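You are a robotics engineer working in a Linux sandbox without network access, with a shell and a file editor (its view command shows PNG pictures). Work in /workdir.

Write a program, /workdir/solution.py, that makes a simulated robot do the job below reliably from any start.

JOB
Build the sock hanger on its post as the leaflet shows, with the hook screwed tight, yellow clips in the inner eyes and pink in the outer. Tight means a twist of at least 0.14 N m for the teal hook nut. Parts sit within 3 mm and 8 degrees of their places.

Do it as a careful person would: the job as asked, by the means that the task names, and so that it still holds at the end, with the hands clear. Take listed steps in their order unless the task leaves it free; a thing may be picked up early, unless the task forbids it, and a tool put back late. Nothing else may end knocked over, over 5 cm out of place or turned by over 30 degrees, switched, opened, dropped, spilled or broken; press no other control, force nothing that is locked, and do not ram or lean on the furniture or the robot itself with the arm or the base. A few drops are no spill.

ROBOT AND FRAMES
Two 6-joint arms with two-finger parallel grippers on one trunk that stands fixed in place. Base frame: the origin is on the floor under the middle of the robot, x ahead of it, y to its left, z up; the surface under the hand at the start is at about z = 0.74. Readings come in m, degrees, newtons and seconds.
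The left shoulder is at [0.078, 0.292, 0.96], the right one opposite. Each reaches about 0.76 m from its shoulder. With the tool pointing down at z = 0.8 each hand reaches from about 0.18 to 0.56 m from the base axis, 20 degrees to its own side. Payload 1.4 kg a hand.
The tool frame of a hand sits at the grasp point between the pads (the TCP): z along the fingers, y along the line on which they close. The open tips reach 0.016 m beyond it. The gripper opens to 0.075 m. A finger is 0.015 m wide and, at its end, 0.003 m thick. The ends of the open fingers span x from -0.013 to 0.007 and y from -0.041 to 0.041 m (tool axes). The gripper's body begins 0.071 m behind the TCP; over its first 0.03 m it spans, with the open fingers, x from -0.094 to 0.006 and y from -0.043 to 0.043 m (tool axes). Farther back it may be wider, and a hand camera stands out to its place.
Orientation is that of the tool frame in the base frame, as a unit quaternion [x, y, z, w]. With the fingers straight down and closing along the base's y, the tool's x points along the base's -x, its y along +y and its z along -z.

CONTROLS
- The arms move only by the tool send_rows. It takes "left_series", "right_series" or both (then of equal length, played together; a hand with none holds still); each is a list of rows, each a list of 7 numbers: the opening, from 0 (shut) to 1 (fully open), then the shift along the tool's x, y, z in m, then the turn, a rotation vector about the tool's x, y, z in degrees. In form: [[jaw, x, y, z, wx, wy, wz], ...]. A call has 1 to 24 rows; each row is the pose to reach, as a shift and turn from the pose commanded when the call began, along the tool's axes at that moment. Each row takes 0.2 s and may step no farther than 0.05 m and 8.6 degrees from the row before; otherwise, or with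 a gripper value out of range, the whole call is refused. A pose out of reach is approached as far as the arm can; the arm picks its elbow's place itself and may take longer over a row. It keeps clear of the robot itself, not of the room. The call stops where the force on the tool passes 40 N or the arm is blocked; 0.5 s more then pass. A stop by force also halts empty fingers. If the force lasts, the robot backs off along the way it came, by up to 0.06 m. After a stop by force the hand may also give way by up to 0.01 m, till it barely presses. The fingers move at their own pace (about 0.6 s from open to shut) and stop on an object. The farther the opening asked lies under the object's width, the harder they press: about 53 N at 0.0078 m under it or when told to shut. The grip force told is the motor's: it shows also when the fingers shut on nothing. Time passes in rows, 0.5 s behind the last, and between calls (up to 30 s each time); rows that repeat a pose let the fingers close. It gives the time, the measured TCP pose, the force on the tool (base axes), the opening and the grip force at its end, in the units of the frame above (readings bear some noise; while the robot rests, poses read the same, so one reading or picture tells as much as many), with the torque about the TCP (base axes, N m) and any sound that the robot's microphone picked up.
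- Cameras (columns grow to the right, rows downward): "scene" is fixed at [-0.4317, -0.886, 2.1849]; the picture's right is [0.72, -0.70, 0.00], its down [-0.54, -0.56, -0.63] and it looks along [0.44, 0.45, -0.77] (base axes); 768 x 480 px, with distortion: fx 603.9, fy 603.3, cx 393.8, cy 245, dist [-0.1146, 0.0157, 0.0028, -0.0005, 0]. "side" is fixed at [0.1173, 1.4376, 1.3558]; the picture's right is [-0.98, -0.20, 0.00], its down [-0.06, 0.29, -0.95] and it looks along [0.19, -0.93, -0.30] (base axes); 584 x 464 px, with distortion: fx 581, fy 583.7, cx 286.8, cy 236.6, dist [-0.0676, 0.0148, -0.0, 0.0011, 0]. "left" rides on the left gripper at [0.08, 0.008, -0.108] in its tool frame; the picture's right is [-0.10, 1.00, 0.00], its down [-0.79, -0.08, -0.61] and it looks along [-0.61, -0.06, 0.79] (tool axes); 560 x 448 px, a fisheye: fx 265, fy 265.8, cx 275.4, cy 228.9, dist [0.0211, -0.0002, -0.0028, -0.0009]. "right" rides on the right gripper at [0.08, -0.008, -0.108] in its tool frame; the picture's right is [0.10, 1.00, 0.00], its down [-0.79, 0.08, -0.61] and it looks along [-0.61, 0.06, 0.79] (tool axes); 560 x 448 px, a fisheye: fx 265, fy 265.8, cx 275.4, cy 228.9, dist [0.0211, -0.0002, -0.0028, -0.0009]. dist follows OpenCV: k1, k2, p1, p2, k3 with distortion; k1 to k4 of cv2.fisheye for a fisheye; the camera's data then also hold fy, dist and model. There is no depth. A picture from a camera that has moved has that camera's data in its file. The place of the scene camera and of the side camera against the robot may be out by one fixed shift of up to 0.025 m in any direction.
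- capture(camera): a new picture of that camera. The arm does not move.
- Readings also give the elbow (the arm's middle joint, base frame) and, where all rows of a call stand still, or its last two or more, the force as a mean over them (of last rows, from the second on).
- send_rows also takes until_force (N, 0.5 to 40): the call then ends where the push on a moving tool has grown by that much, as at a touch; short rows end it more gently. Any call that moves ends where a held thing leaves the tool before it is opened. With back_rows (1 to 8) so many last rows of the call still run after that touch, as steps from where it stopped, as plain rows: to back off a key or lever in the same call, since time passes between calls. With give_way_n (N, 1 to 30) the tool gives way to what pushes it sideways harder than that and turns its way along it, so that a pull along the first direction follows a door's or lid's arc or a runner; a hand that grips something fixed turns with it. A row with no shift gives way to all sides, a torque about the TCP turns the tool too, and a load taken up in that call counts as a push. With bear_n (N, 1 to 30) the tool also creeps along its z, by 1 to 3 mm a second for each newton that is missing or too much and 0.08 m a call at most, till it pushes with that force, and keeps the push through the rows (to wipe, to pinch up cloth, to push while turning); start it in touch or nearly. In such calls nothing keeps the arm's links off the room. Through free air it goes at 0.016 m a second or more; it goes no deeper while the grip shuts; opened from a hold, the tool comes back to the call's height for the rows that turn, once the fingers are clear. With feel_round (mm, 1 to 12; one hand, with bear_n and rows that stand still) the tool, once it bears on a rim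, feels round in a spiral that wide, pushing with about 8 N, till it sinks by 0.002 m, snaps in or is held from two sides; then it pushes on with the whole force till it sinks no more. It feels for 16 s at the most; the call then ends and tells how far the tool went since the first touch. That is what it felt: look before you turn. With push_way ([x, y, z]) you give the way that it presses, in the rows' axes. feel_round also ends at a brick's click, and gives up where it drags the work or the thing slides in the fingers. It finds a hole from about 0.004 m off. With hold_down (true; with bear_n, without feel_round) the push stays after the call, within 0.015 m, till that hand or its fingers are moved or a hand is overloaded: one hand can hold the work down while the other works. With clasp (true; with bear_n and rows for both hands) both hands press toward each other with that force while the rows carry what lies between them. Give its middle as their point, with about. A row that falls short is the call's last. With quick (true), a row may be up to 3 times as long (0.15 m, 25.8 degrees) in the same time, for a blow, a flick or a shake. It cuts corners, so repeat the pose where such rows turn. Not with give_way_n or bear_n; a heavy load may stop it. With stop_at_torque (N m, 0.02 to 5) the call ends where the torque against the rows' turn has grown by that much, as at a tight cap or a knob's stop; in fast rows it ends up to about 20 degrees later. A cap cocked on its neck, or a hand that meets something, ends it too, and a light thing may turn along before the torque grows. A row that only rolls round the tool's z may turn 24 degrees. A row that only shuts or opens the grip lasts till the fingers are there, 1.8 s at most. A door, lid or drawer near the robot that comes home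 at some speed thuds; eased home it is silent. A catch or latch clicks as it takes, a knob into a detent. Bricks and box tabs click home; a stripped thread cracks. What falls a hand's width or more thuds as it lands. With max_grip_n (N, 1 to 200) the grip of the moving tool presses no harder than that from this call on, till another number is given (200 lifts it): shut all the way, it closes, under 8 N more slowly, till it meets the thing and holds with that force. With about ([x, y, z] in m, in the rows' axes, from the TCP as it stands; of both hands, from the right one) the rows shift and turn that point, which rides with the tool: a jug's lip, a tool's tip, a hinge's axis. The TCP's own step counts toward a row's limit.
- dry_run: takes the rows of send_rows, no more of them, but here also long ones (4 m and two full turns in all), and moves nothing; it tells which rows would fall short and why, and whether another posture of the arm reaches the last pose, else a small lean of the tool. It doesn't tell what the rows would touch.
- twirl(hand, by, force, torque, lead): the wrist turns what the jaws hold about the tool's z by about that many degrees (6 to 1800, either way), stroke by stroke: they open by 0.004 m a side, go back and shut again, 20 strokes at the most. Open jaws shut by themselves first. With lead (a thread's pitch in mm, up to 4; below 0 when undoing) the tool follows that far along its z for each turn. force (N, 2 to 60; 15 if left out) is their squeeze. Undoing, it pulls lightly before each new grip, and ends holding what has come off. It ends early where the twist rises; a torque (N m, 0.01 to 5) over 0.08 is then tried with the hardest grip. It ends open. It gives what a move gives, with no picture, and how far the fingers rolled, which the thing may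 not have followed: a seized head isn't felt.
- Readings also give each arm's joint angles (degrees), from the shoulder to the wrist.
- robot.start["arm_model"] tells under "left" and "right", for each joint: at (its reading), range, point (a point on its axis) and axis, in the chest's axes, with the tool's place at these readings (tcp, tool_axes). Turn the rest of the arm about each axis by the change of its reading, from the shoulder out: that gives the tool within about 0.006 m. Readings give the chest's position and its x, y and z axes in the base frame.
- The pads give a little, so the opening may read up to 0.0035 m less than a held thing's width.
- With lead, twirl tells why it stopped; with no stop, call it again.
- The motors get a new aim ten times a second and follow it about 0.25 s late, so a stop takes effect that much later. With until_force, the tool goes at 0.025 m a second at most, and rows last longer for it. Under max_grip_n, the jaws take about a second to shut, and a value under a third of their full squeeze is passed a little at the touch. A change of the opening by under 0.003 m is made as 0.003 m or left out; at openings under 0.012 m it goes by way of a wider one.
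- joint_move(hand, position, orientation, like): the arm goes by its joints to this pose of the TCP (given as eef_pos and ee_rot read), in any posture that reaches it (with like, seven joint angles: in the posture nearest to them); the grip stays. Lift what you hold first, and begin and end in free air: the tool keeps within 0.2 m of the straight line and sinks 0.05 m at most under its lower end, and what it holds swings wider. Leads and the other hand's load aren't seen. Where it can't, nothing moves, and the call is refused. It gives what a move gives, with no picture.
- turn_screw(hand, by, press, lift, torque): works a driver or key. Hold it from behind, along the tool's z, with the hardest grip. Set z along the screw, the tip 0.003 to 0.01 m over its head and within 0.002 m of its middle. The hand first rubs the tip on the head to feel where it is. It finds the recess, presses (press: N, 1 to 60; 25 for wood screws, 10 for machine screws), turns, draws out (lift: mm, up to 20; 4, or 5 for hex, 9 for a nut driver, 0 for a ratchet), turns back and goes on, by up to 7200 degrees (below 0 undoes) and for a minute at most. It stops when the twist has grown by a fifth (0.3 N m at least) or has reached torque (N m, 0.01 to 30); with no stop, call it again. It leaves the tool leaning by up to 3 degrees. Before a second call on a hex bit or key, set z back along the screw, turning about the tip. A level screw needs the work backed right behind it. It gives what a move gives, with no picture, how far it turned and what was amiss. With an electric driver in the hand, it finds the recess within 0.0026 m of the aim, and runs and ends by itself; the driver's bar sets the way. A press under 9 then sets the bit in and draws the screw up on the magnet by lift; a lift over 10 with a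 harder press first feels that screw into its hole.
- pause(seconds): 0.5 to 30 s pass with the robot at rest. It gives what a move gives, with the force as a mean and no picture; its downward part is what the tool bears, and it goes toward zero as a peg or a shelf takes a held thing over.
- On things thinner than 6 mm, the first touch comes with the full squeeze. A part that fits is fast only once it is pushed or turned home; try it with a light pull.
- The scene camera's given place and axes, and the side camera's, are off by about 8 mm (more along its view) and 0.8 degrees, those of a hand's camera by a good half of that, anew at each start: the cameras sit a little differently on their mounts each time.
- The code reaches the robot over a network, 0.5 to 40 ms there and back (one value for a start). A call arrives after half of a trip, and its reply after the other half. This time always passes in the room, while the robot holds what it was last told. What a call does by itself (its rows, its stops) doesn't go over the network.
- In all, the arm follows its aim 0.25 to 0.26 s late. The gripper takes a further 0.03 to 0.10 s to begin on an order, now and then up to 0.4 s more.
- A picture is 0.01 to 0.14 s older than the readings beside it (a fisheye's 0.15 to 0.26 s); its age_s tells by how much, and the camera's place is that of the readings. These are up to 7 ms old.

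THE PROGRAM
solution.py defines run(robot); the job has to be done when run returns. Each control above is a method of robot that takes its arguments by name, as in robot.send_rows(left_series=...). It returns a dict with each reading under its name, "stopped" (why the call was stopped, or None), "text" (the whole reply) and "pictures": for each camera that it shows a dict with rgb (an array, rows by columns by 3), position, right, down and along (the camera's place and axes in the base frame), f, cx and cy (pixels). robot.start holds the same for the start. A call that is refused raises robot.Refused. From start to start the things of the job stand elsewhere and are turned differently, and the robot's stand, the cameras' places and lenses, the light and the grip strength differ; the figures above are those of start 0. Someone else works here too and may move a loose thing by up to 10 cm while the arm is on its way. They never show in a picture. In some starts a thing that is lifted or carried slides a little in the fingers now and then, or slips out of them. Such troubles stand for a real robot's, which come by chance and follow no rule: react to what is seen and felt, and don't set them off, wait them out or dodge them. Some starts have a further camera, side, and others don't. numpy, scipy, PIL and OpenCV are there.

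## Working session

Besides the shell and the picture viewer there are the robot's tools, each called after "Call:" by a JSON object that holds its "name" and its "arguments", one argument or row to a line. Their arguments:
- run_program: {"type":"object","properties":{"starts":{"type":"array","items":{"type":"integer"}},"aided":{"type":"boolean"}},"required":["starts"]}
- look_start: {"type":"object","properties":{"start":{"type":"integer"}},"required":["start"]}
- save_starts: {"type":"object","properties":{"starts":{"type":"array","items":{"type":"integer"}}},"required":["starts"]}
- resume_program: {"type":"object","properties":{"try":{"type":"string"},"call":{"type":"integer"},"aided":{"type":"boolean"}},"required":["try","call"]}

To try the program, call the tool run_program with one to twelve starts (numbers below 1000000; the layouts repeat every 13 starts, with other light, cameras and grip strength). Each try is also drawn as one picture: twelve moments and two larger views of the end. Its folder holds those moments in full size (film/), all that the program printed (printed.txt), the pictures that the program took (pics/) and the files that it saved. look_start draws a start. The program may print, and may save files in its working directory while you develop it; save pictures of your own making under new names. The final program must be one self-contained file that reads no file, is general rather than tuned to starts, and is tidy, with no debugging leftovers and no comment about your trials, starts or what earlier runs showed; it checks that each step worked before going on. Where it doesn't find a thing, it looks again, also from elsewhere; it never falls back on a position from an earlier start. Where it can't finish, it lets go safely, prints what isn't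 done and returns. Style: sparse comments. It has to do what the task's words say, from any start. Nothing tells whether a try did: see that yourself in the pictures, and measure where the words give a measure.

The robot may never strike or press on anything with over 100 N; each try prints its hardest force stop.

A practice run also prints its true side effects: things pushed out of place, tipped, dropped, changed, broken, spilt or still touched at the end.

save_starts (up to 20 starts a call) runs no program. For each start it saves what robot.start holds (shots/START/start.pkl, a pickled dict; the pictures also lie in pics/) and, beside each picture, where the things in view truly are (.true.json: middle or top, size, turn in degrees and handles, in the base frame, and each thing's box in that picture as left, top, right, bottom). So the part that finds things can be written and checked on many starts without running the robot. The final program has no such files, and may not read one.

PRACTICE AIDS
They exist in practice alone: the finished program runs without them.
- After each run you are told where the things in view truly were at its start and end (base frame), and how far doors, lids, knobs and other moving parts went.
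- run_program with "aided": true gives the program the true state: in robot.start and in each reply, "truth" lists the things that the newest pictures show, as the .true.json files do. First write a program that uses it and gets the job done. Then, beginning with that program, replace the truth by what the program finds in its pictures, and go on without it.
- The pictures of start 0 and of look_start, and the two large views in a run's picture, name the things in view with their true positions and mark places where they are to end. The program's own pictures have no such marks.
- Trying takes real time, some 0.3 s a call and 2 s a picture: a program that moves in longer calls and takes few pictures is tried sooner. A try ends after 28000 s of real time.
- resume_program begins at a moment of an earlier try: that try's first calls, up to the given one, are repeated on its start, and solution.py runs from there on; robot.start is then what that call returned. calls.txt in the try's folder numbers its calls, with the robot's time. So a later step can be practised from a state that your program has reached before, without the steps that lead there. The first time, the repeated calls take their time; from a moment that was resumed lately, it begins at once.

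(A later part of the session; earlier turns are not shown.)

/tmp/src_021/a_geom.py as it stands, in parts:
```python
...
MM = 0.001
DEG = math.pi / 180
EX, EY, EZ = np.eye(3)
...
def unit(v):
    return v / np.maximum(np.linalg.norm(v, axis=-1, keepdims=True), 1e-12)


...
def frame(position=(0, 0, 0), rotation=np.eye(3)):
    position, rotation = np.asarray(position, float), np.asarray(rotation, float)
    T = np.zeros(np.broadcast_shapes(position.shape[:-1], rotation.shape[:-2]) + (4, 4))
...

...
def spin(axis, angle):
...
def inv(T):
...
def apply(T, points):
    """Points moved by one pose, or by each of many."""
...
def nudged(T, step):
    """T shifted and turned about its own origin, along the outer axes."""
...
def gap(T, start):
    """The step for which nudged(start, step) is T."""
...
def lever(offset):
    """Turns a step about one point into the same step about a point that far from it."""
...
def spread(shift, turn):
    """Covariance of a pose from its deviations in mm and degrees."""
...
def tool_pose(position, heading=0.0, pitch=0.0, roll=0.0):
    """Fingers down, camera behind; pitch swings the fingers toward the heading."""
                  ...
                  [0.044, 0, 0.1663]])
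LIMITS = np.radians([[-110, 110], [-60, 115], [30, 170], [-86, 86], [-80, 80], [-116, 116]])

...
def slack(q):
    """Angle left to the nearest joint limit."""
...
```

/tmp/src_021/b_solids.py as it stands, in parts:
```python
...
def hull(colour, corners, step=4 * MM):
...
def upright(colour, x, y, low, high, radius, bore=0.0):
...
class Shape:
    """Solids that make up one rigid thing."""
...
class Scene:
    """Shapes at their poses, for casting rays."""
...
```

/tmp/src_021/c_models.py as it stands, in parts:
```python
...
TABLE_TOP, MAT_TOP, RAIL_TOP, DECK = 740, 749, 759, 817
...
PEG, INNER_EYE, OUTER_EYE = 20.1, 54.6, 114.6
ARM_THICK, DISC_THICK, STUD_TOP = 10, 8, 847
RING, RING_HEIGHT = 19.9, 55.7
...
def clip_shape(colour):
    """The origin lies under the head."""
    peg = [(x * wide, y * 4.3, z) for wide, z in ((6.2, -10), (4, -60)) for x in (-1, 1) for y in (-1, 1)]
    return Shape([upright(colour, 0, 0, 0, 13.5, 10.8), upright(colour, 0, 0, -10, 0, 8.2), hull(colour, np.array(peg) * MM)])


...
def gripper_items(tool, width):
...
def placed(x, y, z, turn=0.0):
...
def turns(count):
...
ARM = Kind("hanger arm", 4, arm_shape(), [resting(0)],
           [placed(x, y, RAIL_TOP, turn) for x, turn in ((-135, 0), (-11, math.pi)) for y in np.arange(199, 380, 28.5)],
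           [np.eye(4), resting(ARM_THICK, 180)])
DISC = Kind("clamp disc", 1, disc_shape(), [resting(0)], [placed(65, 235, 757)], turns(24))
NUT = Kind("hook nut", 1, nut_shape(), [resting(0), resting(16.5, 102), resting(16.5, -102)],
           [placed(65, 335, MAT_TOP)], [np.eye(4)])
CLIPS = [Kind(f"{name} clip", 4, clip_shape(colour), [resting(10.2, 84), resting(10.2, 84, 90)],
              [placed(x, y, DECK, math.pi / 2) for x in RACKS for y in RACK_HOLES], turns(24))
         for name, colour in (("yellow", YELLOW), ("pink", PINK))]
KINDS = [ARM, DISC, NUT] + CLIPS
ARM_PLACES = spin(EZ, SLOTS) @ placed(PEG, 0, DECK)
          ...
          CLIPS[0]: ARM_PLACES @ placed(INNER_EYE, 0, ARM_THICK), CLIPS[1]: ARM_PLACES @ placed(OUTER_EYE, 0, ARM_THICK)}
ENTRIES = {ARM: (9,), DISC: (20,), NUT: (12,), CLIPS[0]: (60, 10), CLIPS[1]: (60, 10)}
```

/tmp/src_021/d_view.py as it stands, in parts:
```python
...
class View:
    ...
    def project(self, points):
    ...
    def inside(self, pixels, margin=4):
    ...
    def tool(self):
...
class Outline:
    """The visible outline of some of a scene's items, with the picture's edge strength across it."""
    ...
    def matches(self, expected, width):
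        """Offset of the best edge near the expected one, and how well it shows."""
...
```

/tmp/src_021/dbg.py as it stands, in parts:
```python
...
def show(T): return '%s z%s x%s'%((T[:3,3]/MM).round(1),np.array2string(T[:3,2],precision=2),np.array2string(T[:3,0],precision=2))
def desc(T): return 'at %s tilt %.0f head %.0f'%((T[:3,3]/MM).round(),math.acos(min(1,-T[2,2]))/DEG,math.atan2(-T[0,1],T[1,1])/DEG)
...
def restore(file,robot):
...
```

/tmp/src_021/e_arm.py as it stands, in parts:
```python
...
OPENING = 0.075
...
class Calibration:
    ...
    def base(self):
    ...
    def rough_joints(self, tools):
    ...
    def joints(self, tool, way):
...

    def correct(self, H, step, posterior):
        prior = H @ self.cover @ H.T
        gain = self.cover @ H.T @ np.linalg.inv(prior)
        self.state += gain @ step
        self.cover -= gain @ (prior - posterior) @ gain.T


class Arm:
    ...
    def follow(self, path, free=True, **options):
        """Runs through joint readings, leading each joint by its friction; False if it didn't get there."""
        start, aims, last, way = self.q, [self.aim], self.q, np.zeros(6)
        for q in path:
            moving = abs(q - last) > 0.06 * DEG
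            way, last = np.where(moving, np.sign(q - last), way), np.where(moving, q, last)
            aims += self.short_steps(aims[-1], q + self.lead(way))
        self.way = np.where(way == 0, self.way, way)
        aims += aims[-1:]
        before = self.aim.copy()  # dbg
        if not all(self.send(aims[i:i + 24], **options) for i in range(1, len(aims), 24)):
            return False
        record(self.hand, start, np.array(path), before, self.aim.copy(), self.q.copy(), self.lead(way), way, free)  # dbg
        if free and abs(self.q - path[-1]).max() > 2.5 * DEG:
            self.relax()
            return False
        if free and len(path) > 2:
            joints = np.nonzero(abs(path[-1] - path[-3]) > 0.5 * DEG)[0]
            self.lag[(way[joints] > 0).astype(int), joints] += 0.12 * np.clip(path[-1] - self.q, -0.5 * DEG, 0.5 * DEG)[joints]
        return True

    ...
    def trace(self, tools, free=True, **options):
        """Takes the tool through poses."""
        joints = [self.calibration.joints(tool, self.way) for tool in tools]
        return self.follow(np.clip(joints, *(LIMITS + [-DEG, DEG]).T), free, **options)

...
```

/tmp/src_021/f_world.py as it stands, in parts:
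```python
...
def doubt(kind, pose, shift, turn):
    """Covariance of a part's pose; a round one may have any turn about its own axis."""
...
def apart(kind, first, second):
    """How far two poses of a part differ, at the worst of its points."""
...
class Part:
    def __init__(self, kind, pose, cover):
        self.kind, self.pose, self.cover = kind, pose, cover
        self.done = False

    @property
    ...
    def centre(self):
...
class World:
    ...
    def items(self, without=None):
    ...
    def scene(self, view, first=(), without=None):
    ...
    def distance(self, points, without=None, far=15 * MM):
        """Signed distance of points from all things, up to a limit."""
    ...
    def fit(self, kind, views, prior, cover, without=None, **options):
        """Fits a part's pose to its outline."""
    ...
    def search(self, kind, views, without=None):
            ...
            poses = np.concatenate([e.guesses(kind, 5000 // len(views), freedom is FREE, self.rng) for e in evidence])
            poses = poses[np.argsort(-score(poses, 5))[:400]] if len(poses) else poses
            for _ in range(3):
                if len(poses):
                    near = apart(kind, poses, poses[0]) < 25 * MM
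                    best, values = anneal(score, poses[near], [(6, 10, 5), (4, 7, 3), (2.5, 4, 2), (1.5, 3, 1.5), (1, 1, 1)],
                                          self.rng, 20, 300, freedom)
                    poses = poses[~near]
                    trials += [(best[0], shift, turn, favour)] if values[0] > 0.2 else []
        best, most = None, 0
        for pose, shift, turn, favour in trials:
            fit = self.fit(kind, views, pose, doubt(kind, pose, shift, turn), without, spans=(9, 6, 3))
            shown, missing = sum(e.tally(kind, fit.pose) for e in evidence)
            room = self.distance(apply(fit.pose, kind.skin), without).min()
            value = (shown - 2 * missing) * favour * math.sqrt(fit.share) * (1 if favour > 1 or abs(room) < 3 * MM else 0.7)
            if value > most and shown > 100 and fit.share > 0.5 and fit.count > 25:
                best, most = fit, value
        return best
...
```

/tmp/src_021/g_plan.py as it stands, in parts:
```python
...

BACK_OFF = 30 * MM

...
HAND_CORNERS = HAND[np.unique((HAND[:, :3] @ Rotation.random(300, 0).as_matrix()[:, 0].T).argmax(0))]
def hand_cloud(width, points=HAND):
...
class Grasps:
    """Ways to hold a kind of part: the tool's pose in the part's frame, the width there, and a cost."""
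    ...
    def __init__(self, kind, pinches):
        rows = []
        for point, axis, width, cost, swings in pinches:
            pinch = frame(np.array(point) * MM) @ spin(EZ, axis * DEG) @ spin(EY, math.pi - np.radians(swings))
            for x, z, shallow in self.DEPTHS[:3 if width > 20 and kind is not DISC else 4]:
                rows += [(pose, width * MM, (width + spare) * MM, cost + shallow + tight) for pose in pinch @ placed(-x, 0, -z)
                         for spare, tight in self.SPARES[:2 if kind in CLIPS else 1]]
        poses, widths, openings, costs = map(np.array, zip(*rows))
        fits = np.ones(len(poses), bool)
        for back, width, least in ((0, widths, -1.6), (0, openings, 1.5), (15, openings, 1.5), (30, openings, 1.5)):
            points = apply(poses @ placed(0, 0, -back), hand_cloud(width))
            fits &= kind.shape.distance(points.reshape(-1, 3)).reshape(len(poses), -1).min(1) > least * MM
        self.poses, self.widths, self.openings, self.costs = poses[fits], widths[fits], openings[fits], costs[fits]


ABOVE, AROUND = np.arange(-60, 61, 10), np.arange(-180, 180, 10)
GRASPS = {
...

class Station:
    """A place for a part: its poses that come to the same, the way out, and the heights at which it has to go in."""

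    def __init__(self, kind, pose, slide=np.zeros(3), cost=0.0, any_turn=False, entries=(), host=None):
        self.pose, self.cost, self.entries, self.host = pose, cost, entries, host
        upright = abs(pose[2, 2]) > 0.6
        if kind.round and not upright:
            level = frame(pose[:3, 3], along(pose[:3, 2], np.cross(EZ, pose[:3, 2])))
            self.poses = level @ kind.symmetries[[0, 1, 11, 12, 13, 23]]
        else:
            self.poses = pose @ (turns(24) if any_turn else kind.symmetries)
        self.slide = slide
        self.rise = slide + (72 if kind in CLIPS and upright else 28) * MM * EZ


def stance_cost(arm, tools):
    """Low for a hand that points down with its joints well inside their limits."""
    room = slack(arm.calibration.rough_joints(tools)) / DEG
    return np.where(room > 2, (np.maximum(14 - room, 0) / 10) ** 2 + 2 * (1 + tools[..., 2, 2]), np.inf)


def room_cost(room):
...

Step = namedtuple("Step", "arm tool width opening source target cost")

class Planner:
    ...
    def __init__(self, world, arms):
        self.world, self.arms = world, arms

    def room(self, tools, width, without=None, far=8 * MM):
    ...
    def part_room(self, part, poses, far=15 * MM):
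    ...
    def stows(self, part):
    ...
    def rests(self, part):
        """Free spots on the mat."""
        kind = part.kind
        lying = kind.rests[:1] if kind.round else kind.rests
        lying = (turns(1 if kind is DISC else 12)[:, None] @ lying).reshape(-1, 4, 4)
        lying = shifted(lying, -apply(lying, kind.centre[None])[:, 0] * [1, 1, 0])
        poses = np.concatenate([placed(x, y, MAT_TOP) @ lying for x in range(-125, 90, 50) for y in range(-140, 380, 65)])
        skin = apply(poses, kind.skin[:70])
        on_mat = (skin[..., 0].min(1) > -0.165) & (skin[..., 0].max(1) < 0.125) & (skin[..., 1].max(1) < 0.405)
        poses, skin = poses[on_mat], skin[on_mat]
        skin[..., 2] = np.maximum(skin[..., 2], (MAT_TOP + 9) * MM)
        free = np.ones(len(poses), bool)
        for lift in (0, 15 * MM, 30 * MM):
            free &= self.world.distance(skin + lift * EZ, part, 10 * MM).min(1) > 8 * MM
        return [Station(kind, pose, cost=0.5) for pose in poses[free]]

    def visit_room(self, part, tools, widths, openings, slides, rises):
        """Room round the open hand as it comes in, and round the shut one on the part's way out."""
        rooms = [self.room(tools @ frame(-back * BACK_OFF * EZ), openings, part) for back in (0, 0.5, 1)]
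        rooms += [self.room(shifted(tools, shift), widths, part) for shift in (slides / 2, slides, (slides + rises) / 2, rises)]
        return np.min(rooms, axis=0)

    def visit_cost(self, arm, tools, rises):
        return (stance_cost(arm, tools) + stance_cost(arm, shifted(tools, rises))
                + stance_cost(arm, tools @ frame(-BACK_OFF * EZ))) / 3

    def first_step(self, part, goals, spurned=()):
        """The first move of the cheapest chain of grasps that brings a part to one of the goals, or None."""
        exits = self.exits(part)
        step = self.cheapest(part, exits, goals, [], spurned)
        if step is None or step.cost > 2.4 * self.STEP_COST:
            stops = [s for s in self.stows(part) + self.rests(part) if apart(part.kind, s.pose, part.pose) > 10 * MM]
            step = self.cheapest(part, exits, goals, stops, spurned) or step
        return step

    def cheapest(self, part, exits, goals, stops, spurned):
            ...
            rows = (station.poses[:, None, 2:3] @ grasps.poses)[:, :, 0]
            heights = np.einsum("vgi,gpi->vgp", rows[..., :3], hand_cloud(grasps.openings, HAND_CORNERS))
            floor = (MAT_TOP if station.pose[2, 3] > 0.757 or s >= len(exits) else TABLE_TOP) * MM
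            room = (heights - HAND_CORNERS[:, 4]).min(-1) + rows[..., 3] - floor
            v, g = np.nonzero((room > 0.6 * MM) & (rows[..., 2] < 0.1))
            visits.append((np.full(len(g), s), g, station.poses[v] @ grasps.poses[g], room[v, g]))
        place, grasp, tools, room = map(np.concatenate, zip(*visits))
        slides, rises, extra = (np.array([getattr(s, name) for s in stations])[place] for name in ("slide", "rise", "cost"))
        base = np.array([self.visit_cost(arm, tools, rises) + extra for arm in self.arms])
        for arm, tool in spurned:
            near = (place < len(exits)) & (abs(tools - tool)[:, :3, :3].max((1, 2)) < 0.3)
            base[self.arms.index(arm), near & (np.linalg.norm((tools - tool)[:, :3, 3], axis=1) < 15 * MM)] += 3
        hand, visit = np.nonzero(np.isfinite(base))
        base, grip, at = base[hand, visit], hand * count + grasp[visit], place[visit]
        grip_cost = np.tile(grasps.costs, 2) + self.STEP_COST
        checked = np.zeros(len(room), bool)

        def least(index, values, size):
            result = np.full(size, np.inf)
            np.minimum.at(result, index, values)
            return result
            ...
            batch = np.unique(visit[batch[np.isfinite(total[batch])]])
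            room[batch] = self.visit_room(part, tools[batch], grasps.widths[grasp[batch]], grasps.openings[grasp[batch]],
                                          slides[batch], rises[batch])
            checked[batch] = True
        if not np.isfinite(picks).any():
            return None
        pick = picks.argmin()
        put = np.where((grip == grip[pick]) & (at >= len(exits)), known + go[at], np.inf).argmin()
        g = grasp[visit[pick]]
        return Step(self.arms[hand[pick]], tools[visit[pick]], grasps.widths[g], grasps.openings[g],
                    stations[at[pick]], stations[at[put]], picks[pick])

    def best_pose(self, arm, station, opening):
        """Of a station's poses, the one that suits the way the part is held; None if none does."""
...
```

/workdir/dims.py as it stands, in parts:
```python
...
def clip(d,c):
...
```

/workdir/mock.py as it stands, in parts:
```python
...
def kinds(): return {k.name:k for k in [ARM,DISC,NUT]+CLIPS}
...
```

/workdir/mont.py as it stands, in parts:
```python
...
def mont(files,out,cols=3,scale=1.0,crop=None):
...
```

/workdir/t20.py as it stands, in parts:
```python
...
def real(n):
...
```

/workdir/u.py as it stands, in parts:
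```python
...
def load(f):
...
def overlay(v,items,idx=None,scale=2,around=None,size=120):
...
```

```bash
cd /workdir; cat > t27.py <<'E'
from u import *
from dbg import restore
import j_build
w=restore('runs/021_start0/cp/406.pkl',None);arm=w.arms[1];part=arm.held
fs=sorted(glob.glob('runs/021_start0/views/*.pkl'));print(len(fs))
ims=[]
for i in (7,8,9,12):
    v=pickle.load(open(fs[i],'rb'));v.rgb=v.rgb.astype(np.float32)
    T=v.tool@arm.hold if i>=9 else placed(-95,-205,817.25,1.57)
    ims.append(overlay(v,[(part.kind.shape,T)]+(FIXED if i<9 else []),[0],5,apply(T,[0,0,-.005]),90))
    f=w.world.fit(part.kind,[v],T,doubt(part.kind,T,4,.3),part,spans=(6,3,3));print(i,(gap(f.pose,T)/U),f.share,f.count)
mont(ims,'v/a.png',4,.78)
E
python3 t27.py
```

```text
17
7 [ 2.25 -0.75 -4.37 -0.3  -0.12 -3.07] 0.9705882352941176 33
8 [ 0.28  4.69 -0.61 -0.01 -0.   -0.  ] 0.1 4
9 [ 0.05  0.38 -0.52 -0.08 -0.11  2.4 ] 1.0 44
12 [-0.05  0.19 -0.45 -0.03 -0.07  4.87] 1.0 30
```

View /workdir/v/a.png

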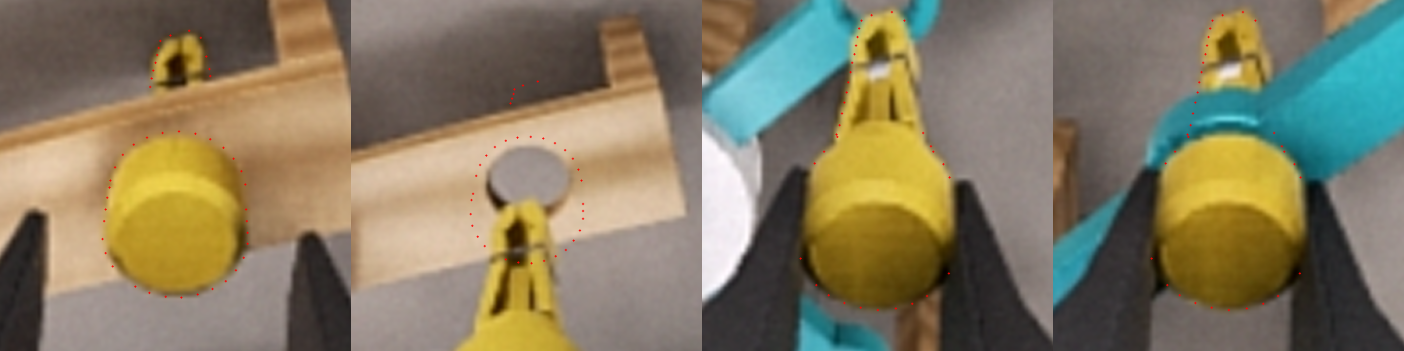

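```bash
cd /workdir; cat > t28.py <<'E'
from u import *
from dbg import restore
import j_build
w=restore('runs/012_start0/cp/57.pkl',None);W=w.world
fs=sorted(glob.glob('runs/012_start0/views/*.pkl'))[:8]+sorted(glob.glob('runs/021_start0/views/*.pkl'))[5:8]
V=[pickle.load(open(f,'rb')) for f in fs]
for v in V: v.rgb=v.rgb.astype(np.float32)
clips=[p for p in W.parts if p.kind in CLIPS]
for p in clips: p.pose=p.kind.stows[apart(p.kind,p.kind.stows,p.pose).argmin()]
def shape(c,r,h,r2):
    return Shape([upright(c,0,0,0,h,r),upright(c,0,0,h,14,r2)])
cases=[]
for v in V:
    for p in clips:
        d=np.linalg.norm(p.pose[:3,3]-v.pose[:3,3]);px=v.project(p.pose[:3,3])
        if d<.26 and v.inside(px,40) and px[1]<260: cases.append((v,p,d))
print(len(cases),np.round([c[2] for c in cases],2))
for r,h,r2 in [(10.8,13.5,10.7),(10.8,12,9.5),(10.8,11,9.2),(10.6,11.5,9.5),(10.5,12,9.5),(10.5,11,9.5),(10.8,10,9.5),(11,10,9.5),(10.5,10,9.5)]:
    res=[];dep=[]
    for v,p,d in cases:
        o=Outline(v,W.scene(v,[(shape(p.kind.colour,r,h,r2),p.pose)],p),[0],3,300)
        if len(o.points)<20: continue
        off,tr=o.matches(np.zeros(len(o.points)),2);k=tr>.5
        if k.sum()<18: continue
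        A=np.c_[o.normal,np.ones(len(off))][k];x=np.linalg.lstsq(A,off[k],rcond=None)[0]
        res.append(np.std(off[k]-A@x));dep.append((x[2],x[2]*d/265/MM))
    print(r,h,r2,len(res),'rms %.3f'%np.median(res),'grow px,mm',np.median(dep,0),'close',np.round(dep[-4:],2)[:,1])
E
python3 t28.py
```

```text
31 [0.17 0.23 0.2  0.23 0.19 0.18 0.26 0.2  0.18 0.15 0.22 0.22 0.16 0.21 0.25 0.18 0.21 0.22 0.16 0.22 0.24 0.2  0.26 0.18 0.22 0.25 0.19 0.17 0.21 0.25 0.18]
10.8 13.5 10.7 29 rms 0.327 grow px,mm [-0.58 -0.45] close [-0.47 -0.49 -0.52 -0.47]
10.8 12 9.5 29 rms 0.224 grow px,mm [-0.25 -0.18] close [-0.22 -0.22 -0.27 -0.18]
10.8 11 9.2 29 rms 0.349 grow px,mm [-0.05 -0.05] close [-0.09 -0.11 -0.1  -0.08]
10.6 11.5 9.5 29 rms 0.322 grow px,mm [0.03 0.02] close [-0.04 -0.01 -0.06  0.02]
10.5 12 9.5 29 rms 0.282 grow px,mm [0.1  0.07] close [ 0.02  0.04 -0.01  0.06]
10.5 11 9.5 29 rms 0.358 grow px,mm [0.14 0.1 ] close [0.03 0.06 0.02 0.11]
10.8 10 9.5 29 rms 0.381 grow px,mm [-0.08 -0.06] close [-0.11 -0.15 -0.17 -0.07]
11 10 9.5 29 rms 0.400 grow px,mm [-0.27 -0.2 ] close [-0.25 -0.26 -0.29 -0.19]
10.5 10 9.5 29 rms 0.407 grow px,mm [0.16 0.12] close [ 0.04  0.05 -0.    0.11]
```

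```bash
cd /workdir; sed -i 's/^for r,h,r2 in .*/for r,h,r2 in [(10.6,12.5,9.5),(10.6,12,9.2),(10.7,12.3,9.2),(10.7,12,8.8),(10.6,12.5,8.8),(10.6,13,9),(10.5,13,8.5),(10.8,12,8.8),(10.7,12.5,8.3)]:/' t28.py; python3 t28.py | tail -9
cat > t29.py <<'E'
from u import *
import mock
K=mock.kinds();ims=[]
for n in (2,3,4,6,9):
    parts=[(K[k],T) for k,T in pickle.load(open(f'layouts/{n}.pkl','rb'))]
    V=[pickle.load(open(f,'rb')) for f in sorted(glob.glob(f'runs/011_start{n}/views/*.pkl'))]
    for k,T in parts:
        if k in CLIPS and T[2,2]<.5:
            best=[]
            for v in V:
                c=apply(T,[0,0,-.025]);d=np.linalg.norm(c-v.pose[:3,3])
                if v.inside(v.project(c),50):
                    v.rgb=v.rgb.astype(np.float32);o=Outline(v,Scene([(k.shape,T)]+FIXED+gripper_items(v.tool,v.width)),[0],3,3000);best.append((len(o.points)/d,v))
            v=max(best,key=lambda b:b[0])[1];ims.append(overlay(v,[(k.shape,T)]+FIXED,[0],4,apply(T,[0,0,-.023]),80))
mont(ims[:12],'v/a.png',6,.72)
E
python3 t29.py
```

```text
10.6 12.5 9.5 29 rms 0.219 grow px,mm [-0.09 -0.07] close [-0.11 -0.09 -0.15 -0.06]
10.6 12 9.2 29 rms 0.215 grow px,mm [0.03 0.02] close [-0.03 -0.01 -0.05  0.04]
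10.7 12.3 9.2 29 rms 0.207 grow px,mm [-0.12 -0.1 ] close [-0.16 -0.13 -0.15 -0.12]
10.7 12 8.8 29 rms 0.207 grow px,mm [-0.03 -0.02] close [-0.13 -0.06 -0.06 -0.05]
10.6 12.5 8.8 29 rms 0.205 grow px,mm [-0.03 -0.03] close [-0.11 -0.05 -0.06 -0.04]
10.6 13 9 29 rms 0.235 grow px,mm [-0.16 -0.13] close [-0.19 -0.14 -0.17 -0.17]
10.5 13 8.5 29 rms 0.233 grow px,mm [-0.05 -0.04] close [-0.09 -0.06 -0.06 -0.08]
10.8 12 8.8 29 rms 0.218 grow px,mm [-0.12 -0.1 ] close [-0.22 -0.14 -0.16 -0.14]
10.7 12.5 8.3 29 rms 0.239 grow px,mm [-0.12 -0.11] close [-0.2  -0.12 -0.13 -0.18]
```

View /workdir/v/a.png

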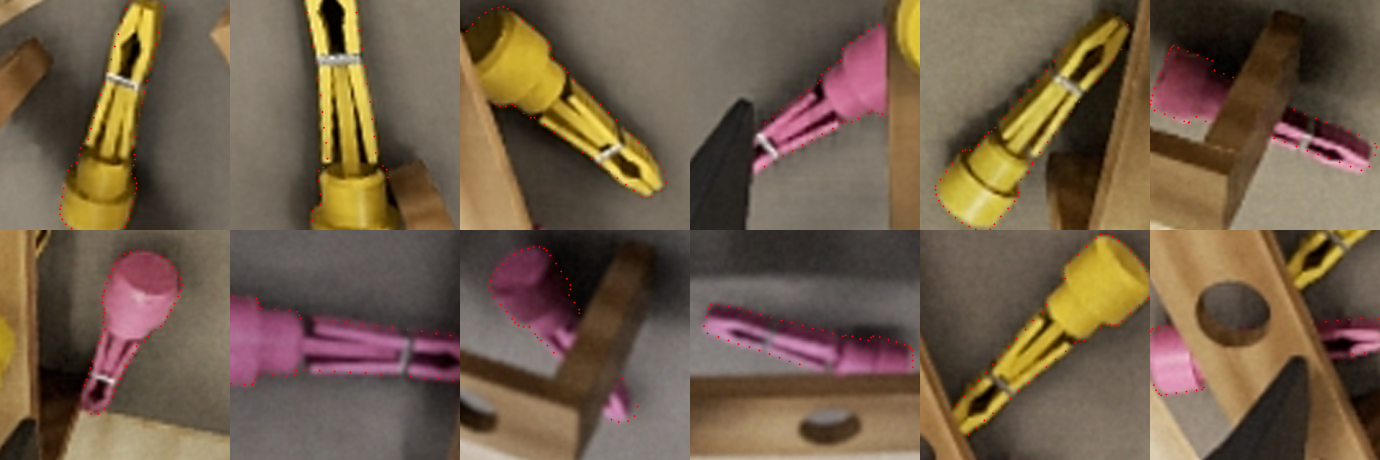

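```bash
cd /workdir/src; python3 - <<'E'
import re
def sub(f,a,b,n=1):
    s=open(f).read();assert a in s,(f,a);open(f,'w').write(s.replace(a,b) if n==0 else s.replace(a,b,n))
sub('a_geom.py','[[-110, 110], [-60, 115], [30, 170], [-86, 86], [-80, 80], [-116, 116]]','[[-110, 110], [-60, 115], [19, 170], [-87, 87], [-85, 85], [-117, 117]]')
sub('c_models.py','''    return Shape([upright(colour, 0, 0, 0, 13.5, 10.8), upright(colour, 0, 0, -10, 0, 8.2), hull(colour, np.array(peg) * MM)])''',
'''    return Shape([upright(colour, 0, 0, 0, 12.2, 10.6), upright(colour, 0, 0, 12.2, 14, 9), upright(colour, 0, 0, -10, 0, 8.2),
                  hull(colour, np.array(peg) * MM)])''')
sub('c_models.py','ENTRIES = {ARM: (9,), DISC: (20,), NUT: (12,), CLIPS[0]: (60, 10), CLIPS[1]: (60, 10)}',
'''EYES = {CLIPS[0]: placed(INNER_EYE, 0, ARM_THICK), CLIPS[1]: placed(OUTER_EYE, 0, ARM_THICK)}
PLACES = {ARM: ARM_PLACES, DISC: placed(0, 0, DECK + ARM_THICK)[None], NUT: placed(0, 0, NUT_SEAT + THREAD)[None],
          **{kind: ARM_PLACES @ eye for kind, eye in EYES.items()}}
ENTRIES = {ARM: (9,), DISC: (20,), NUT: (STUD_TOP - NUT_SEAT - THREAD,), CLIPS[0]: (60, 10), CLIPS[1]: (60, 10)}
LOOKALIKES = {ARM: placed(INNER_EYE + OUTER_EYE, 0, 0, math.pi), NUT: spin(EZ, math.pi)}''')
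s=open('c_models.py').read()
s=re.sub(r'PLACES = \{ARM: ARM_PLACES, DISC: placed\(0, 0, DECK \+ ARM_THICK\)\[None\], NUT: placed\(0, 0, DECK.*\n.*\n','',s)
s=s.replace('ARM_THICK, DISC_THICK, STUD_TOP = 10, 8, 847','ARM_THICK, DISC_THICK = 10, 8\nNUT_SEAT, THREAD, STUD_TOP = 835, 6.4, 847')
open('c_models.py','w').write(s)
sub('f_world.py','''                    trials += [(best[0], shift, turn, favour)] if values[0] > 0.2 else []
''','''                    twins = [best[0]] + ([best[0] @ LOOKALIKES[kind]] if kind in LOOKALIKES else [])
                    trials += [(pose, shift, turn, favour) for pose in twins if values[0] > 0.2]
''')
sub('f_world.py','''        self.kind, self.pose, self.cover = kind, pose, cover
        self.done = False
''','''        self.kind, self.pose, self.cover = kind, pose, cover
''')
sub('e_arm.py','''        for q in path:
            moving''','''        path = np.clip(path, *LIMITS.T)
        for q in path:
            moving''')
sub('e_arm.py','''        joints = [self.calibration.joints(tool, self.way) for tool in tools]
        return self.follow(np.clip(joints, *(LIMITS + [-DEG, DEG]).T), free, **options)''','''        return self.follow([self.calibration.joints(tool, self.way) for tool in tools], free, **options)''')
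sub('e_arm.py','''    def correct(self, H''','''    def board_shift(self, shift, turn):
        """What it adds to the covariance if the board may have slid by so much."""
        to_shoulder = lever(self.shoulder[:3, 3])
        return block_diag(to_shoulder @ spread((shift, shift, 0), (0, 0, turn)) @ to_shoulder.T, np.zeros((24, 24)))

    def correct(self, H''')

# planner
sub('g_plan.py','''        rows = []
        for point, axis, width, cost, swings in pinches:
            pinch = frame(np.array(point) * MM) @ spin(EZ, axis * DEG) @ spin(EY, math.pi - np.radians(swings))
''','''        rows = []
        for pinch, width, cost, swings in pinches:
            pinch = pinch @ spin(EY, math.pi - np.radians(swings))
''')
s=open('g_plan.py').read()
a=s.index('ABOVE, AROUND =');b=s.index('class Station')
s=s[:a]+'''ABOVE, AROUND, SIDES = np.arange(-60, 61, 10), np.arange(-180, 180, 10), np.r_[-140:-39:20, 40:141:20]
PINCHES = {
    ARM: [(placed(x, 0, 5, turn), 14, cost, ABOVE) for turn in (0, math.pi) for x, cost in ((22, 0.2), (28, 0), (80, 1), (86, 1))],
    DISC: [(placed(0, 0, 4), 57, 0, ABOVE)],
    NUT: [(placed(0, 0, 9) @ turn, 27.6, 0.5, AROUND) for turn in turns(24)]
    + [(placed(0, 0, RING_HEIGHT + RING - 4) @ turn, 7, 0, ABOVE) for turn in turns(2)]
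    + [(placed(0, 0, RING_HEIGHT, math.pi / 2) @ turn, 46.8, 2, AROUND) for turn in turns(2)]
    + [(placed(0, 0, RING_HEIGHT, math.pi / 2) @ spin(EX, angle * DEG) @ placed(0, RING, 0) @ turn, 8, 3, SIDES)
       for angle in range(-30, 181, 30) for turn in turns(2)],
    **{kind: [(placed(0, 0, z, math.pi / 2), width, cost, AROUND) for z, width, cost in ((7, 21.2, 0), (-27, 11, 2), (-47, 10, 3))]
       for kind in CLIPS}}
GRASPS = {kind: Grasps(kind, pinches) for kind, pinches in PINCHES.items()}
LAST_RESORTS = {
    ARM: [(placed(x, 0, 5) @ spin(EX, turn), width, 1) for x in (0, 10, 40, 70, 98)
          for turn, width in ((0, 14), (math.pi / 2, 10), (math.pi, 14), (-math.pi / 2, 10))]
    + [(placed(x, 0, 5) @ turn, 26, 2) for x in (INNER_EYE, OUTER_EYE) for turn in turns(2)],
    DISC: [(placed(18, 0, 4) @ spin(EX, turn), 8, 2) for turn in (math.pi / 2, -math.pi / 2)],
    NUT: [],
    **{kind: [(placed(0, 0, z), 13.5 + z / 12, 1) for z in range(-56, -15, 4)]
       + [(placed(0, 0, z), width, 0.5) for z, width in ((-6, 16.4), (3, 21.2), (10, 21.2))] for kind in CLIPS}}


'''+s[b:]
s=s.replace('''    room = slack(arm.calibration.rough_joints(tools)) / DEG
    return np.where(room > 2, (np.maximum(14 - room, 0) / 10) ** 2 + 2 * (1 + tools[..., 2, 2]), np.inf)''',
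'''    joints = arm.calibration.rough_joints(tools)
    room, stretch = slack(joints) / DEG, np.maximum(50 - joints[..., 2] / DEG, 0)
    return np.where(room > 2, (np.maximum(14 - room, 0) / 10) ** 2 + (stretch / 18) ** 2 + 2 * (1 + tools[..., 2, 2]), np.inf)''')
s=s.replace('Step = namedtuple("Step", "arm tool width opening source target cost")','''def spurned_cost(arm, tools, spurned):
    """Steers away from grasps that have failed."""
    return sum(3 * ((abs(tools - tool)[:, :3, :3].max((1, 2)) < 0.3) & (np.linalg.norm((tools - tool)[:, :3, 3], axis=1) < 15 * MM))
               for other, tool in spurned if other is arm)


Step = namedtuple("Step", "arm tool hold width opening way_out target cost")''')
s=s.replace('''        self.world, self.arms = world, arms
''','''        self.world, self.arms, self.spurned = world, arms, []
''')
s=s.replace('def first_step(self, part, goals, spurned=()):','def first_step(self, part, goals):').replace('goals, [], spurned)','goals, [])').replace('goals, stops, spurned)','goals, stops)')
s=s.replace('''        base = np.array([self.visit_cost(arm, tools, rises) + extra for arm in self.arms])
        for arm, tool in spurned:
            near = (place < len(exits)) & (abs(tools - tool)[:, :3, :3].max((1, 2)) < 0.3)
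            base[self.arms.index(arm), near & (np.linalg.norm((tools - tool)[:, :3, 3], axis=1) < 15 * MM)] += 3
''','''        base = np.array([self.visit_cost(arm, tools, rises) + extra + spurned_cost(arm, tools, self.spurned) for arm in self.arms])
''')
s=s.replace('''        g = grasp[visit[pick]]
        return Step(self.arms[hand[pick]], tools[visit[pick]], grasps.widths[g], grasps.openings[g],
                    stations[at[pick]], stations[at[put]], picks[pick])
''','''        g, source = grasp[visit[pick]], stations[at[pick]]
        way_out = [np.r_[shift, 0, 0, 0] for shift in (source.slide, source.rise) if shift.any()]
        return Step(self.arms[hand[pick]], tools[visit[pick]], inv(grasps.poses[g]), grasps.widths[g], grasps.openings[g],
                    way_out, stations[at[put]], picks[pick])

    def odd_pinches(self, part, count=100000):
        """Random pinches from above, more or less askew: tool poses, holds once the part has swivelled, widths, openings, costs."""
        kind, rng = part.kind, self.world.rng
        columns = list(zip(*PINCHES[kind] + [row + ((),) for row in LAST_RESORTS[kind]]))
        choice = rng.integers(len(columns[0]), size=count)
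        pinches, widths, costs = (np.array(column)[choice] for column in columns[:3])
        angles = rng.uniform(0, 2 * math.pi, (2, count))
        pads = part.pose @ spin(EZ, angles[0] * kind.round) @ pinches @ spin(EY, angles[1])
        keep = (pads[:, 2, 2] < -0.25) & (abs(pads[:, 2, 1]) < 0.55)
        pads, widths, costs = pads[keep], widths[keep] * MM, costs[keep]
        skews = rng.uniform(-1, 1, len(pads)) * rng.choice([15, 35, 60], len(pads)) * DEG
        openings = np.minimum(widths / np.cos(skews) + (12 * abs(np.tan(skews)) + rng.uniform(6, 14, len(pads))) * MM, OPENING)
        tips = nudged(pads, np.outer(skews, np.r_[0, 0, 0, EZ])) @ placed(-1.5, 0, -16)
        floor = np.where(on_board(pads[:, :3, 3], 10 * MM), MAT_TOP, TABLE_TOP) * MM
        heights = apply(tips, hand_cloud(openings, HAND_CORNERS))[..., 2] - HAND_CORNERS[:, 4]
        depths = np.minimum((heights.min(1) - floor - 0.5 * MM) / -tips[:, 2, 2], 12 * MM)
        deeper = frame(np.outer(depths, EZ))
        costs = (costs + (skews / (15 * DEG)) ** 2 + (pads[:, 2, 1] / 0.3) ** 2 + (np.maximum(7 - depths / MM, 0) / 3) ** 2
                 + (openings - widths < 9 * MM) * 0.7)
        holds = inv(pads @ placed(-1.5, 0, -16) @ deeper) @ part.pose
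        return [column[depths > 2 * MM] for column in (tips @ deeper, holds, widths, openings, costs)]

    def odd_step(self, part):
        """A step that only brings a part out into the open, for where no proper grasp fits; or None."""
        tools, holds, widths, openings, costs = self.odd_pinches(part)
        costs = np.array([costs + stance_cost(arm, tools) + stance_cost(arm, tools @ BACK) / 2
                          + spurned_cost(arm, tools, self.spurned) for arm in self.arms])
        hands, costs = costs.argmin(0), costs.min(0)
        order = np.argsort(costs)[:min(6000, np.isfinite(costs).sum())]
        steps = []
        for batch in np.array_split(order, 1 + len(order) // 400):
            room = np.full(len(tools), np.inf)
            for back in (3, 12, 21, 30):
                room[batch] = np.minimum(room[batch], self.room(tools[batch] @ placed(0, 0, -back), openings[batch]))
                batch = batch[room[batch] > 1.2 * MM]
            totals = costs[batch] + 2 * room_cost(room[batch])
            for i, total in sorted(zip(batch, totals), key=lambda pair: pair[1])[:6]:
                arm = self.arms[hands[i]]
                way_out, cost = self.way_out(arm, part, tools[i], holds[i], widths[i])
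                if np.isfinite(cost):
                    steps.append(Step(arm, tools[i], holds[i], widths[i], openings[i], way_out, None, total + cost))
            if len(steps) > 7:
                break
        return min(steps, key=lambda step: step.cost, default=None)

    def way_out(self, arm, part, tool, hold, width, count=150):
        """Steps of the tool that lift a part a little, draw it aside and raise it; and their cost."""
        rng = self.world.rng
        lift = np.outer(rng.uniform(4, 25, count) * MM, np.r_[EZ, 0, 0, 0])
        aside = np.c_[rng.normal(0, 45 * MM, (count, 2)), np.zeros(count), rng.normal(0, 12 * DEG, (count, 3)) * (rng.random((count, 1)) < 0.6)]
        aside *= rng.random((count, 1))
        corners = np.stack([lift, lift + aside, lift + aside + np.r_[70 * MM * EZ, 0, 0, 0]], axis=1)
        shares = np.array([np.interp(np.r_[0:2.01:0.2], range(3), row) for row in np.eye(3)]).T
        tools = nudged(tool, (shares @ corners).reshape(-1, 6)).reshape(count, -1, 4, 4)
        cost = stance_cost(arm, tools).mean(1) + np.linalg.norm(aside * [25, 25, 0, 3, 3, 2], axis=1)
        start = min(self.part_room(part, tool @ hold), 0)
        left = np.nonzero(np.isfinite(cost))[0]
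        rooms = np.full((2, count), np.inf)
        for k in (8, 10, 6, 7, 9, 5, 3, 1, 4, 2, 0):
            rooms[0, left] = np.minimum(rooms[0, left], self.part_room(part, tools[left, k] @ hold) - (start - 2 * MM) * (k < 6))
            left = left[rooms[0, left] > 0.6 * MM]
            rooms[1, left] = np.minimum(rooms[1, left], self.room(tools[left, k], width, part))
            left = left[rooms[1, left] > 0.6 * MM]
        cost += room_cost(rooms).sum(0) - start / (2 * MM)
        return list(corners[cost.argmin()]), cost.min()

    def landing(self, arm, opening, count=20000):
        """A tool pose that lays the held part on a free spot of the mat, as flat as the hold allows; or None."""
        part, rng = arm.held, self.world.rng
        tools = tool_pose(rng.uniform([-0.14, -0.17, 0], [0.1, 0.38, 0], (count, 3)), rng.uniform(-2.4, 2.4, count),
                          rng.uniform(-0.6, 1.3, count), rng.normal(0, 0.25, count))
        skin = apply(tools @ arm.hold, part.kind.skin[:80])
        hand = apply(tools, hand_cloud(opening, HAND_CORNERS))[..., 2] - HAND_CORNERS[:, 4]
        rise = (MAT_TOP + 1.5) * MM - np.minimum(skin[..., 2].min(1), hand.min(1))
        tools[:, 2, 3] += rise
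        poses = tools @ arm.hold
        centres = apply(poses, part.kind.centre[None])[:, 0]
        outward = unit((centres - arm.calibration.shoulder[:3, 3]) * [1, 1, 0])
        cost = self.visit_cost(arm, tools, 40 * MM * EZ) + centres[:, 2] / (2 * MM) + (poses[:, :3, 2] * outward).sum(1)
        cost[~on_board(skin, -10 * MM).all(1)] = np.inf
        best = np.argsort(cost)[:min(400, np.isfinite(cost).sum())]
        flat = skin[best, :30] * [1, 1, 0]
        near = [self.world.distance(flat + (MAT_TOP + height) * MM * EZ, part, height * MM).min(1) / MM for height in (10, 45)]
        cost = cost[best] + np.where(near[0] > 8, (45 - near[1]) / 8, np.inf)
        best, cost = best[np.argsort(cost)[:40]], np.sort(cost)[:40]
        cost += room_cost(self.visit_room(part, tools[best], arm.width, opening, np.zeros(3), 40 * MM * EZ))
        return tools[best[cost.argmin()]] if np.isfinite(cost).any() else None
''')
s=s.replace('BACK_OFF = 30 * MM','BACK = placed(0, 0, -30)').replace('tools @ frame(-back * BACK_OFF * EZ), openings, part) for back in (0, 0.5, 1)]','tools @ placed(0, 0, -back), openings, part) for back in (0, 15, 30)]').replace('tools @ frame(-BACK_OFF * EZ)','tools @ BACK')
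s=s.replace('''        on_mat = (skin[..., 0].min(1) > -0.165) & (skin[..., 0].max(1) < 0.125) & (skin[..., 1].max(1) < 0.405)
''','''        on_mat = on_board(skin, -5 * MM).all(1)
''')
open('g_plan.py','w').write(s)
open('f_world.py','a').write('''

def on_board(points, margin):
    return (abs(points[..., 0] + 0.02) < 0.15 + margin) & (abs(points[..., 1]) < 0.41 + margin)
''')
E
cd ..; cat > t30.py <<'E'
from t20 import *
def job(W,P,part,goals,tag=''):
    for i in range(5):
        t=time.time();s=P.first_step(part,goals);odd=s is None
        if odd: s=P.odd_step(part)
        if s is None: print('  ',part.kind.name,'NONE',show(part.pose),'%.1fs'%(time.time()-t));return False
        a=s.arm;a.held,a.hold,a.width=part,s.hold,s.width
        if odd:
            sk=gap(s.tool@s.hold,part.pose)[5]/DEG;T=P.landing(a,s.opening);T=None if T is None else T@s.hold
        else: T=P.best_pose(a,s.target,s.opening)
        a.held=None
        if T is None: print('no best pose');return False
        q=a.calibration.rough_joints(s.tool)/DEG
        print('  ',part.kind.name[:6],a.hand[0],'c%.1f'%s.cost,'w%.0f/%.0f'%(s.width/MM,s.opening/MM),desc(s.tool),'el%.0f'%q[2],('ODD sk%.0f %s'%(sk,(s.way_out[1]/U).round())) if odd else 'slide' if len(s.way_out)>1 else '','->',desc(T@inv(s.hold)),'GOAL' if s.target in goals else 'up%.1f'%T[2,2],'%.0fs'%(time.time()-t))
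        part.pose=T
        if s.target in goals: return True
if __name__=='__main__':
  for n in map(int,sys.argv[2:]):
    W,P=real(n);print('layout',n)
    if 'c' in sys.argv[1]:
      for p in W.parts:
        if p.kind in CLIPS and apart(p.kind,p.kind.stows,p.pose).min()>.008: job(W,P,p,P.stows(p))
    if 'n' in sys.argv[1]:
      for k in KINDS[:2]:
        for p,T in zip([p for p in W.parts if p.kind is k],PLACES[k]): p.pose=T
      p=[p for p in W.parts if p.kind is NUT][0];job(W,P,p,[Station(NUT,PLACES[NUT][0],any_turn=True)])
E
(python3 t30.py cn 1 2 3 4 > /tmp/a.txt 2>&1 &  python3 t30.py cn 5 6 8 9 11 > /tmp/b.txt 2>&1; wait); cat /tmp/a.txt /tmp/b.txt | sed 's/  */ /g; s/\. / /g'
```

```text
6.089012384414673 {'hanger arm': 305, 'clamp disc': 52, 'hook nut': 2832, 'yellow clip': 641, 'pink clip': 641} 640 30
layout 1
 yellow r c7.6 w21/35 at [-110 -169 832.] tilt 2 head -62 el88 slide -> at [ -96 -207 834.] tilt 0 head -120 GOAL 3s
 yellow clip NONE [ 21.3 -360.6 759 ] z[-0.87 0.46 0.15] x[ 0.01 -0.29 0.96] 2.1s
 hook n l c16.1 w28/42 at [-123 418 768.] tilt 5 head -62 el99 -> at [-74 302 771.] tilt 2 head -90 up-0.2 2s
 hook n l c8.8 w28/42 at [-74 309 771.] tilt 32 head 90 el100 -> at [ -2 8 856.] tilt 70 head -75 GOAL 0s
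layout 2
 yellow r c23.1 w10/24 at [ -29 -384 766.] tilt 4 head -136 el36 -> at [-125 28 767.] tilt 4 head 90 up0.1 4s
 yellow r c8.8 w21/35 at [-125 -33 769.] tilt 14 head -90 el115 -> at [ -97 -196 829.] tilt 70 head -80 GOAL 1s
 yellow r c20.8 w11/25 at [ -95 -102 768.] tilt 36 head 26 el132 slide -> at [-125 34 768.] tilt 36 head 90 up0.1 4s
 yellow r c8.8 w21/35 at [-125 78 769.] tilt 14 head 90 el87 -> at [-103 -309 829.] tilt 70 head -25 GOAL 0s
 yellow r c24.2 w10/24 at [-133 -274 765.] tilt 46 head -61 el137 slide -> at [-125 78 765.] tilt 46 head 90 up0.1 5s
 yellow r c8.8 w21/35 at [-125 143 769.] tilt 14 head 90 el70 -> at [ 7 -201 829.] tilt 70 head -30 GOAL 0s
 pink c r c6.7 w10/20 at [ 70 -198 767.] tilt 19 head 30 el37 ODD sk-6 [ 10 -33 17 5 -10 -0.] -> at [-116 4 773.] tilt 26 head 51 up0.0 3s
 pink c r c15.6 w21/35 at [-143 -29 771.] tilt 9 head 51 el118 -> at [-125 -58 770.] tilt 4 head -90 up0.1 2s
 pink c r c8.8 w21/35 at [-125 -52 769.] tilt 14 head 90 el109 -> at [ 8 -372 829.] tilt 70 head 35 GOAL 0s
 hook n l c10.5 w8/22 at [ 87 356 775.] tilt 43 head -3 el62 -> at [-18 10 891.] tilt 48 head 75 GOAL 0s
layout 3
 yellow r c8.6 w21/35 at [ -57 -174 770.] tilt 12 head 58 el85 -> at [ -99 -197 829.] tilt 70 head -60 GOAL 1s
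 pink c r c3.3 w10/21 at [ 43 -156 766.] tilt 2 head 89 el63 ODD sk11 [ 5 -3 11 0 0 0.] -> at [-126 18 771.] tilt 7 head 93 up0.0 10s
 pink c r c9.8 w21/28 at [-122 -42 770.] tilt 18 head -87 el119 -> at [ -99 -359 829.] tilt 70 head -60 GOAL 0s
 pink c r c7.1 w21/28 at [ -59 -334 771.] tilt 20 head -102 el52 ODD sk-1 [ 3 -1 16 -1 -1 8.] -> at [-23 96 773.] tilt 17 head 31 up0.1 8s
 pink c r c15.6 w21/35 at [-17 96 772.] tilt 6 head 30 el52 -> at [-125 -58 770.] tilt 4 head -90 up0.1 3s
 pink c r c8.8 w21/35 at [-125 -52 769.] tilt 14 head 90 el108 -> at [ 8 -199 829.] tilt 70 head -40 GOAL 0s
 hook n l c15.5 w28/42 at [126 344 770.] tilt 39 head 35 el40 -> at [-120 -17 769.] tilt 42 head -60 up-0.2 3s
 hook n r c7.5 w28/42 at [-120 -17 769.] tilt 32 head 120 el112 -> at [ -6 -2 854.] tilt 70 head 15 GOAL 0s
layout 4
 yellow r c0.9 w21/34 at [ 41 -264 823.] tilt 14 head 4 el75 ODD sk5 [ 3 -2 24 0 0 0.] -> at [-65 167 793.] tilt 51 head 107 up0.6 16s
 yellow r c8.1 w21/35 at [-68 169 798.] tilt 56 head -25 el82 -> at [ -96 -261 834.] tilt 0 head -120 GOAL 4s
 pink c r c16.9 w21/35 at [ -39 -258 770.] tilt 25 head -2 el126 slide -> at [-125 6 770.] tilt 26 head 90 up0.1 3s
 pink c r c8.8 w21/35 at [-125 13 769.] tilt 14 head 90 el111 -> at [ 8 -199 829.] tilt 70 head -40 GOAL 0s
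 pink c r c20.3 w11/25 at [ 53 -192 768.] tilt 8 head 31 el56 slide -> at [-125 10 768.] tilt 6 head 90 up0.1 5s
 pink c r c9.1 w21/35 at [-125 -34 768.] tilt 24 head -90 el138 -> at [ 14 -251 831.] tilt 60 head -80 GOAL 0s
 pink c r c10.2 w21/28 at [ 62 -279 769.] tilt 23 head 72 el66 -> at [ 12 -306 831.] tilt 60 head -70 GOAL 0s
 hook n l c14.9 w28/42 at [112 275 775.] tilt 15 head 11 el62 -> at [-76 329 774.] tilt 18 head -90 up-0.2 2s
 hook n l c7.5 w28/42 at [-76 323 769.] tilt 32 head -90 el92 -> at [ 0 6 854.] tilt 70 head -90 GOAL 0s
5.99557638168335 {'hanger arm': 305, 'clamp disc': 52, 'hook nut': 2832, 'yellow clip': 641, 'pink clip': 641} 640 30
layout 5
 yellow r c16.6 w21/35 at [-150 -189 770.] tilt 33 head -30 el142 -> at [-125 -118 769.] tilt 34 head -90 up0.1 3s
 yellow r c8.8 w21/35 at [-125 -117 769.] tilt 14 head 90 el128 -> at [ -99 -197 829.] tilt 70 head -65 GOAL 0s
 pink clip NONE [ 19 -305.5 759.2] z[-0.99 0.07 0.14] x[0.15 0.28 0.95] 1.4s
 hook n l c15.7 w28/42 at [139 393 761.] tilt 31 head 1 el40 -> at [-76 176 769.] tilt 42 head -90 up-0.2 3s
 hook n r c7.5 w28/42 at [-76 177 769.] tilt 32 head 90 el68 -> at [ -6 2 854.] tilt 70 head -15 GOAL 0s
layout 6
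 yellow clip NONE [ -48.2 -308.4 759 ] z[0.87 0.48 0.13] x[-0.47 0.88 -0.11] 7.2s
 pink c r c16.6 w21/35 at [-149 -346 770.] tilt 33 head -15 el126 -> at [-125 -118 769.] tilt 34 head -90 up0.1 4s
 pink c r c8.8 w21/35 at [-125 -117 769.] tilt 14 head 90 el141 -> at [-104 -313 829.] tilt 70 head -0 GOAL 0s
 hook n l c9.6 w28/42 at [ 15 421 771.] tilt 24 head -47 el56 -> at [ 2 9 854.] tilt 80 head -105 GOAL 0s
layout 8
 yellow r c6.9 w21/37 at [ 75 -297 770.] tilt 28 head -19 el40 ODD sk16 [ 11 3 25 8 -11 -13.] -> at [-129 5 772.] tilt 27 head -69 up0.1 3s
 yellow r c10.8 w21/28 at [-131 -1 770.] tilt 21 head -67 el120 -> at [ -99 -251 829.] tilt 70 head -60 GOAL 0s
 pink c r c4.4 w21/30 at [ -53 -223 769.] tilt 19 head -108 el66 ODD sk11 [ 7 1 18 1 -1 -1.] -> at [-128 -35 771.] tilt 21 head 45 up0.1 6s
 pink c r c15.6 w21/35 at [-123 -31 772.] tilt 5 head 44 el111 -> at [-125 -58 770.] tilt 4 head -90 up0.1 2s
 pink c r c8.8 w21/35 at [-125 -52 769.] tilt 14 head 90 el115 -> at [ 13 -250 829.] tilt 70 head -80 GOAL 0s
 hook n l c12.5 w8/22 at [-71 427 761.] tilt 22 head -85 el107 -> at [ -3 13 917.] tilt 90 head -123 GOAL 3s
layout 9
 yellow r c22.2 w11/18 at [ -28 -243 768.] tilt 37 head -40 el125 -> at [-125 34 768.] tilt 36 head 90 up0.1 4s
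 yellow r c8.8 w21/35 at [-125 78 769.] tilt 14 head 90 el87 -> at [ -97 -250 829.] tilt 70 head -80 GOAL 0s
 pink c r c17.6 w21/35 at [-148 -242 768.] tilt 42 head -38 el160 -> at [-137 -54 769.] tilt 44 head -60 up0.1 3s
 pink c r c9.0 w21/35 at [-136 -55 769.] tilt 14 head 120 el130 -> at [ 13 -250 829.] tilt 70 head -80 GOAL 0s
 hook n l c9.2 w28/42 at [ 22 371 773.] tilt 26 head 33 el58 -> at [ -0 10 854.] tilt 80 head -90 GOAL 0s
layout 11
 pink c r c8.1 w10/19 at [ -46 -267 768.] tilt 18 head -12 el105 ODD sk5 [ 18 12 23 -4 -12 -19.] -> at [ 32 122 770.] tilt 19 head 18 up0.1 6s
 pink c r c15.6 w21/35 at [-17 107 772.] tilt 6 head 18 el59 -> at [-125 -58 770.] tilt 4 head -90 up0.1 3s
 pink c r c8.8 w21/35 at [-125 -52 769.] tilt 14 head 90 el113 -> at [ -97 -250 829.] tilt 70 head -80 GOAL 0s
 hook n l c4.1 w28/37 at [150 397 763.] tilt 23 head -107 el62 ODD sk-2 [-0 -0 17 0 0 0.] -> at [ 19 300 774.] tilt 6 head 93 up0.0 6s
 hook n l c7.5 w28/42 at [ 19 305 772.] tilt 29 head 93 el74 -> at [ -7 2 857.] tilt 60 head -15 GOAL 0s
```

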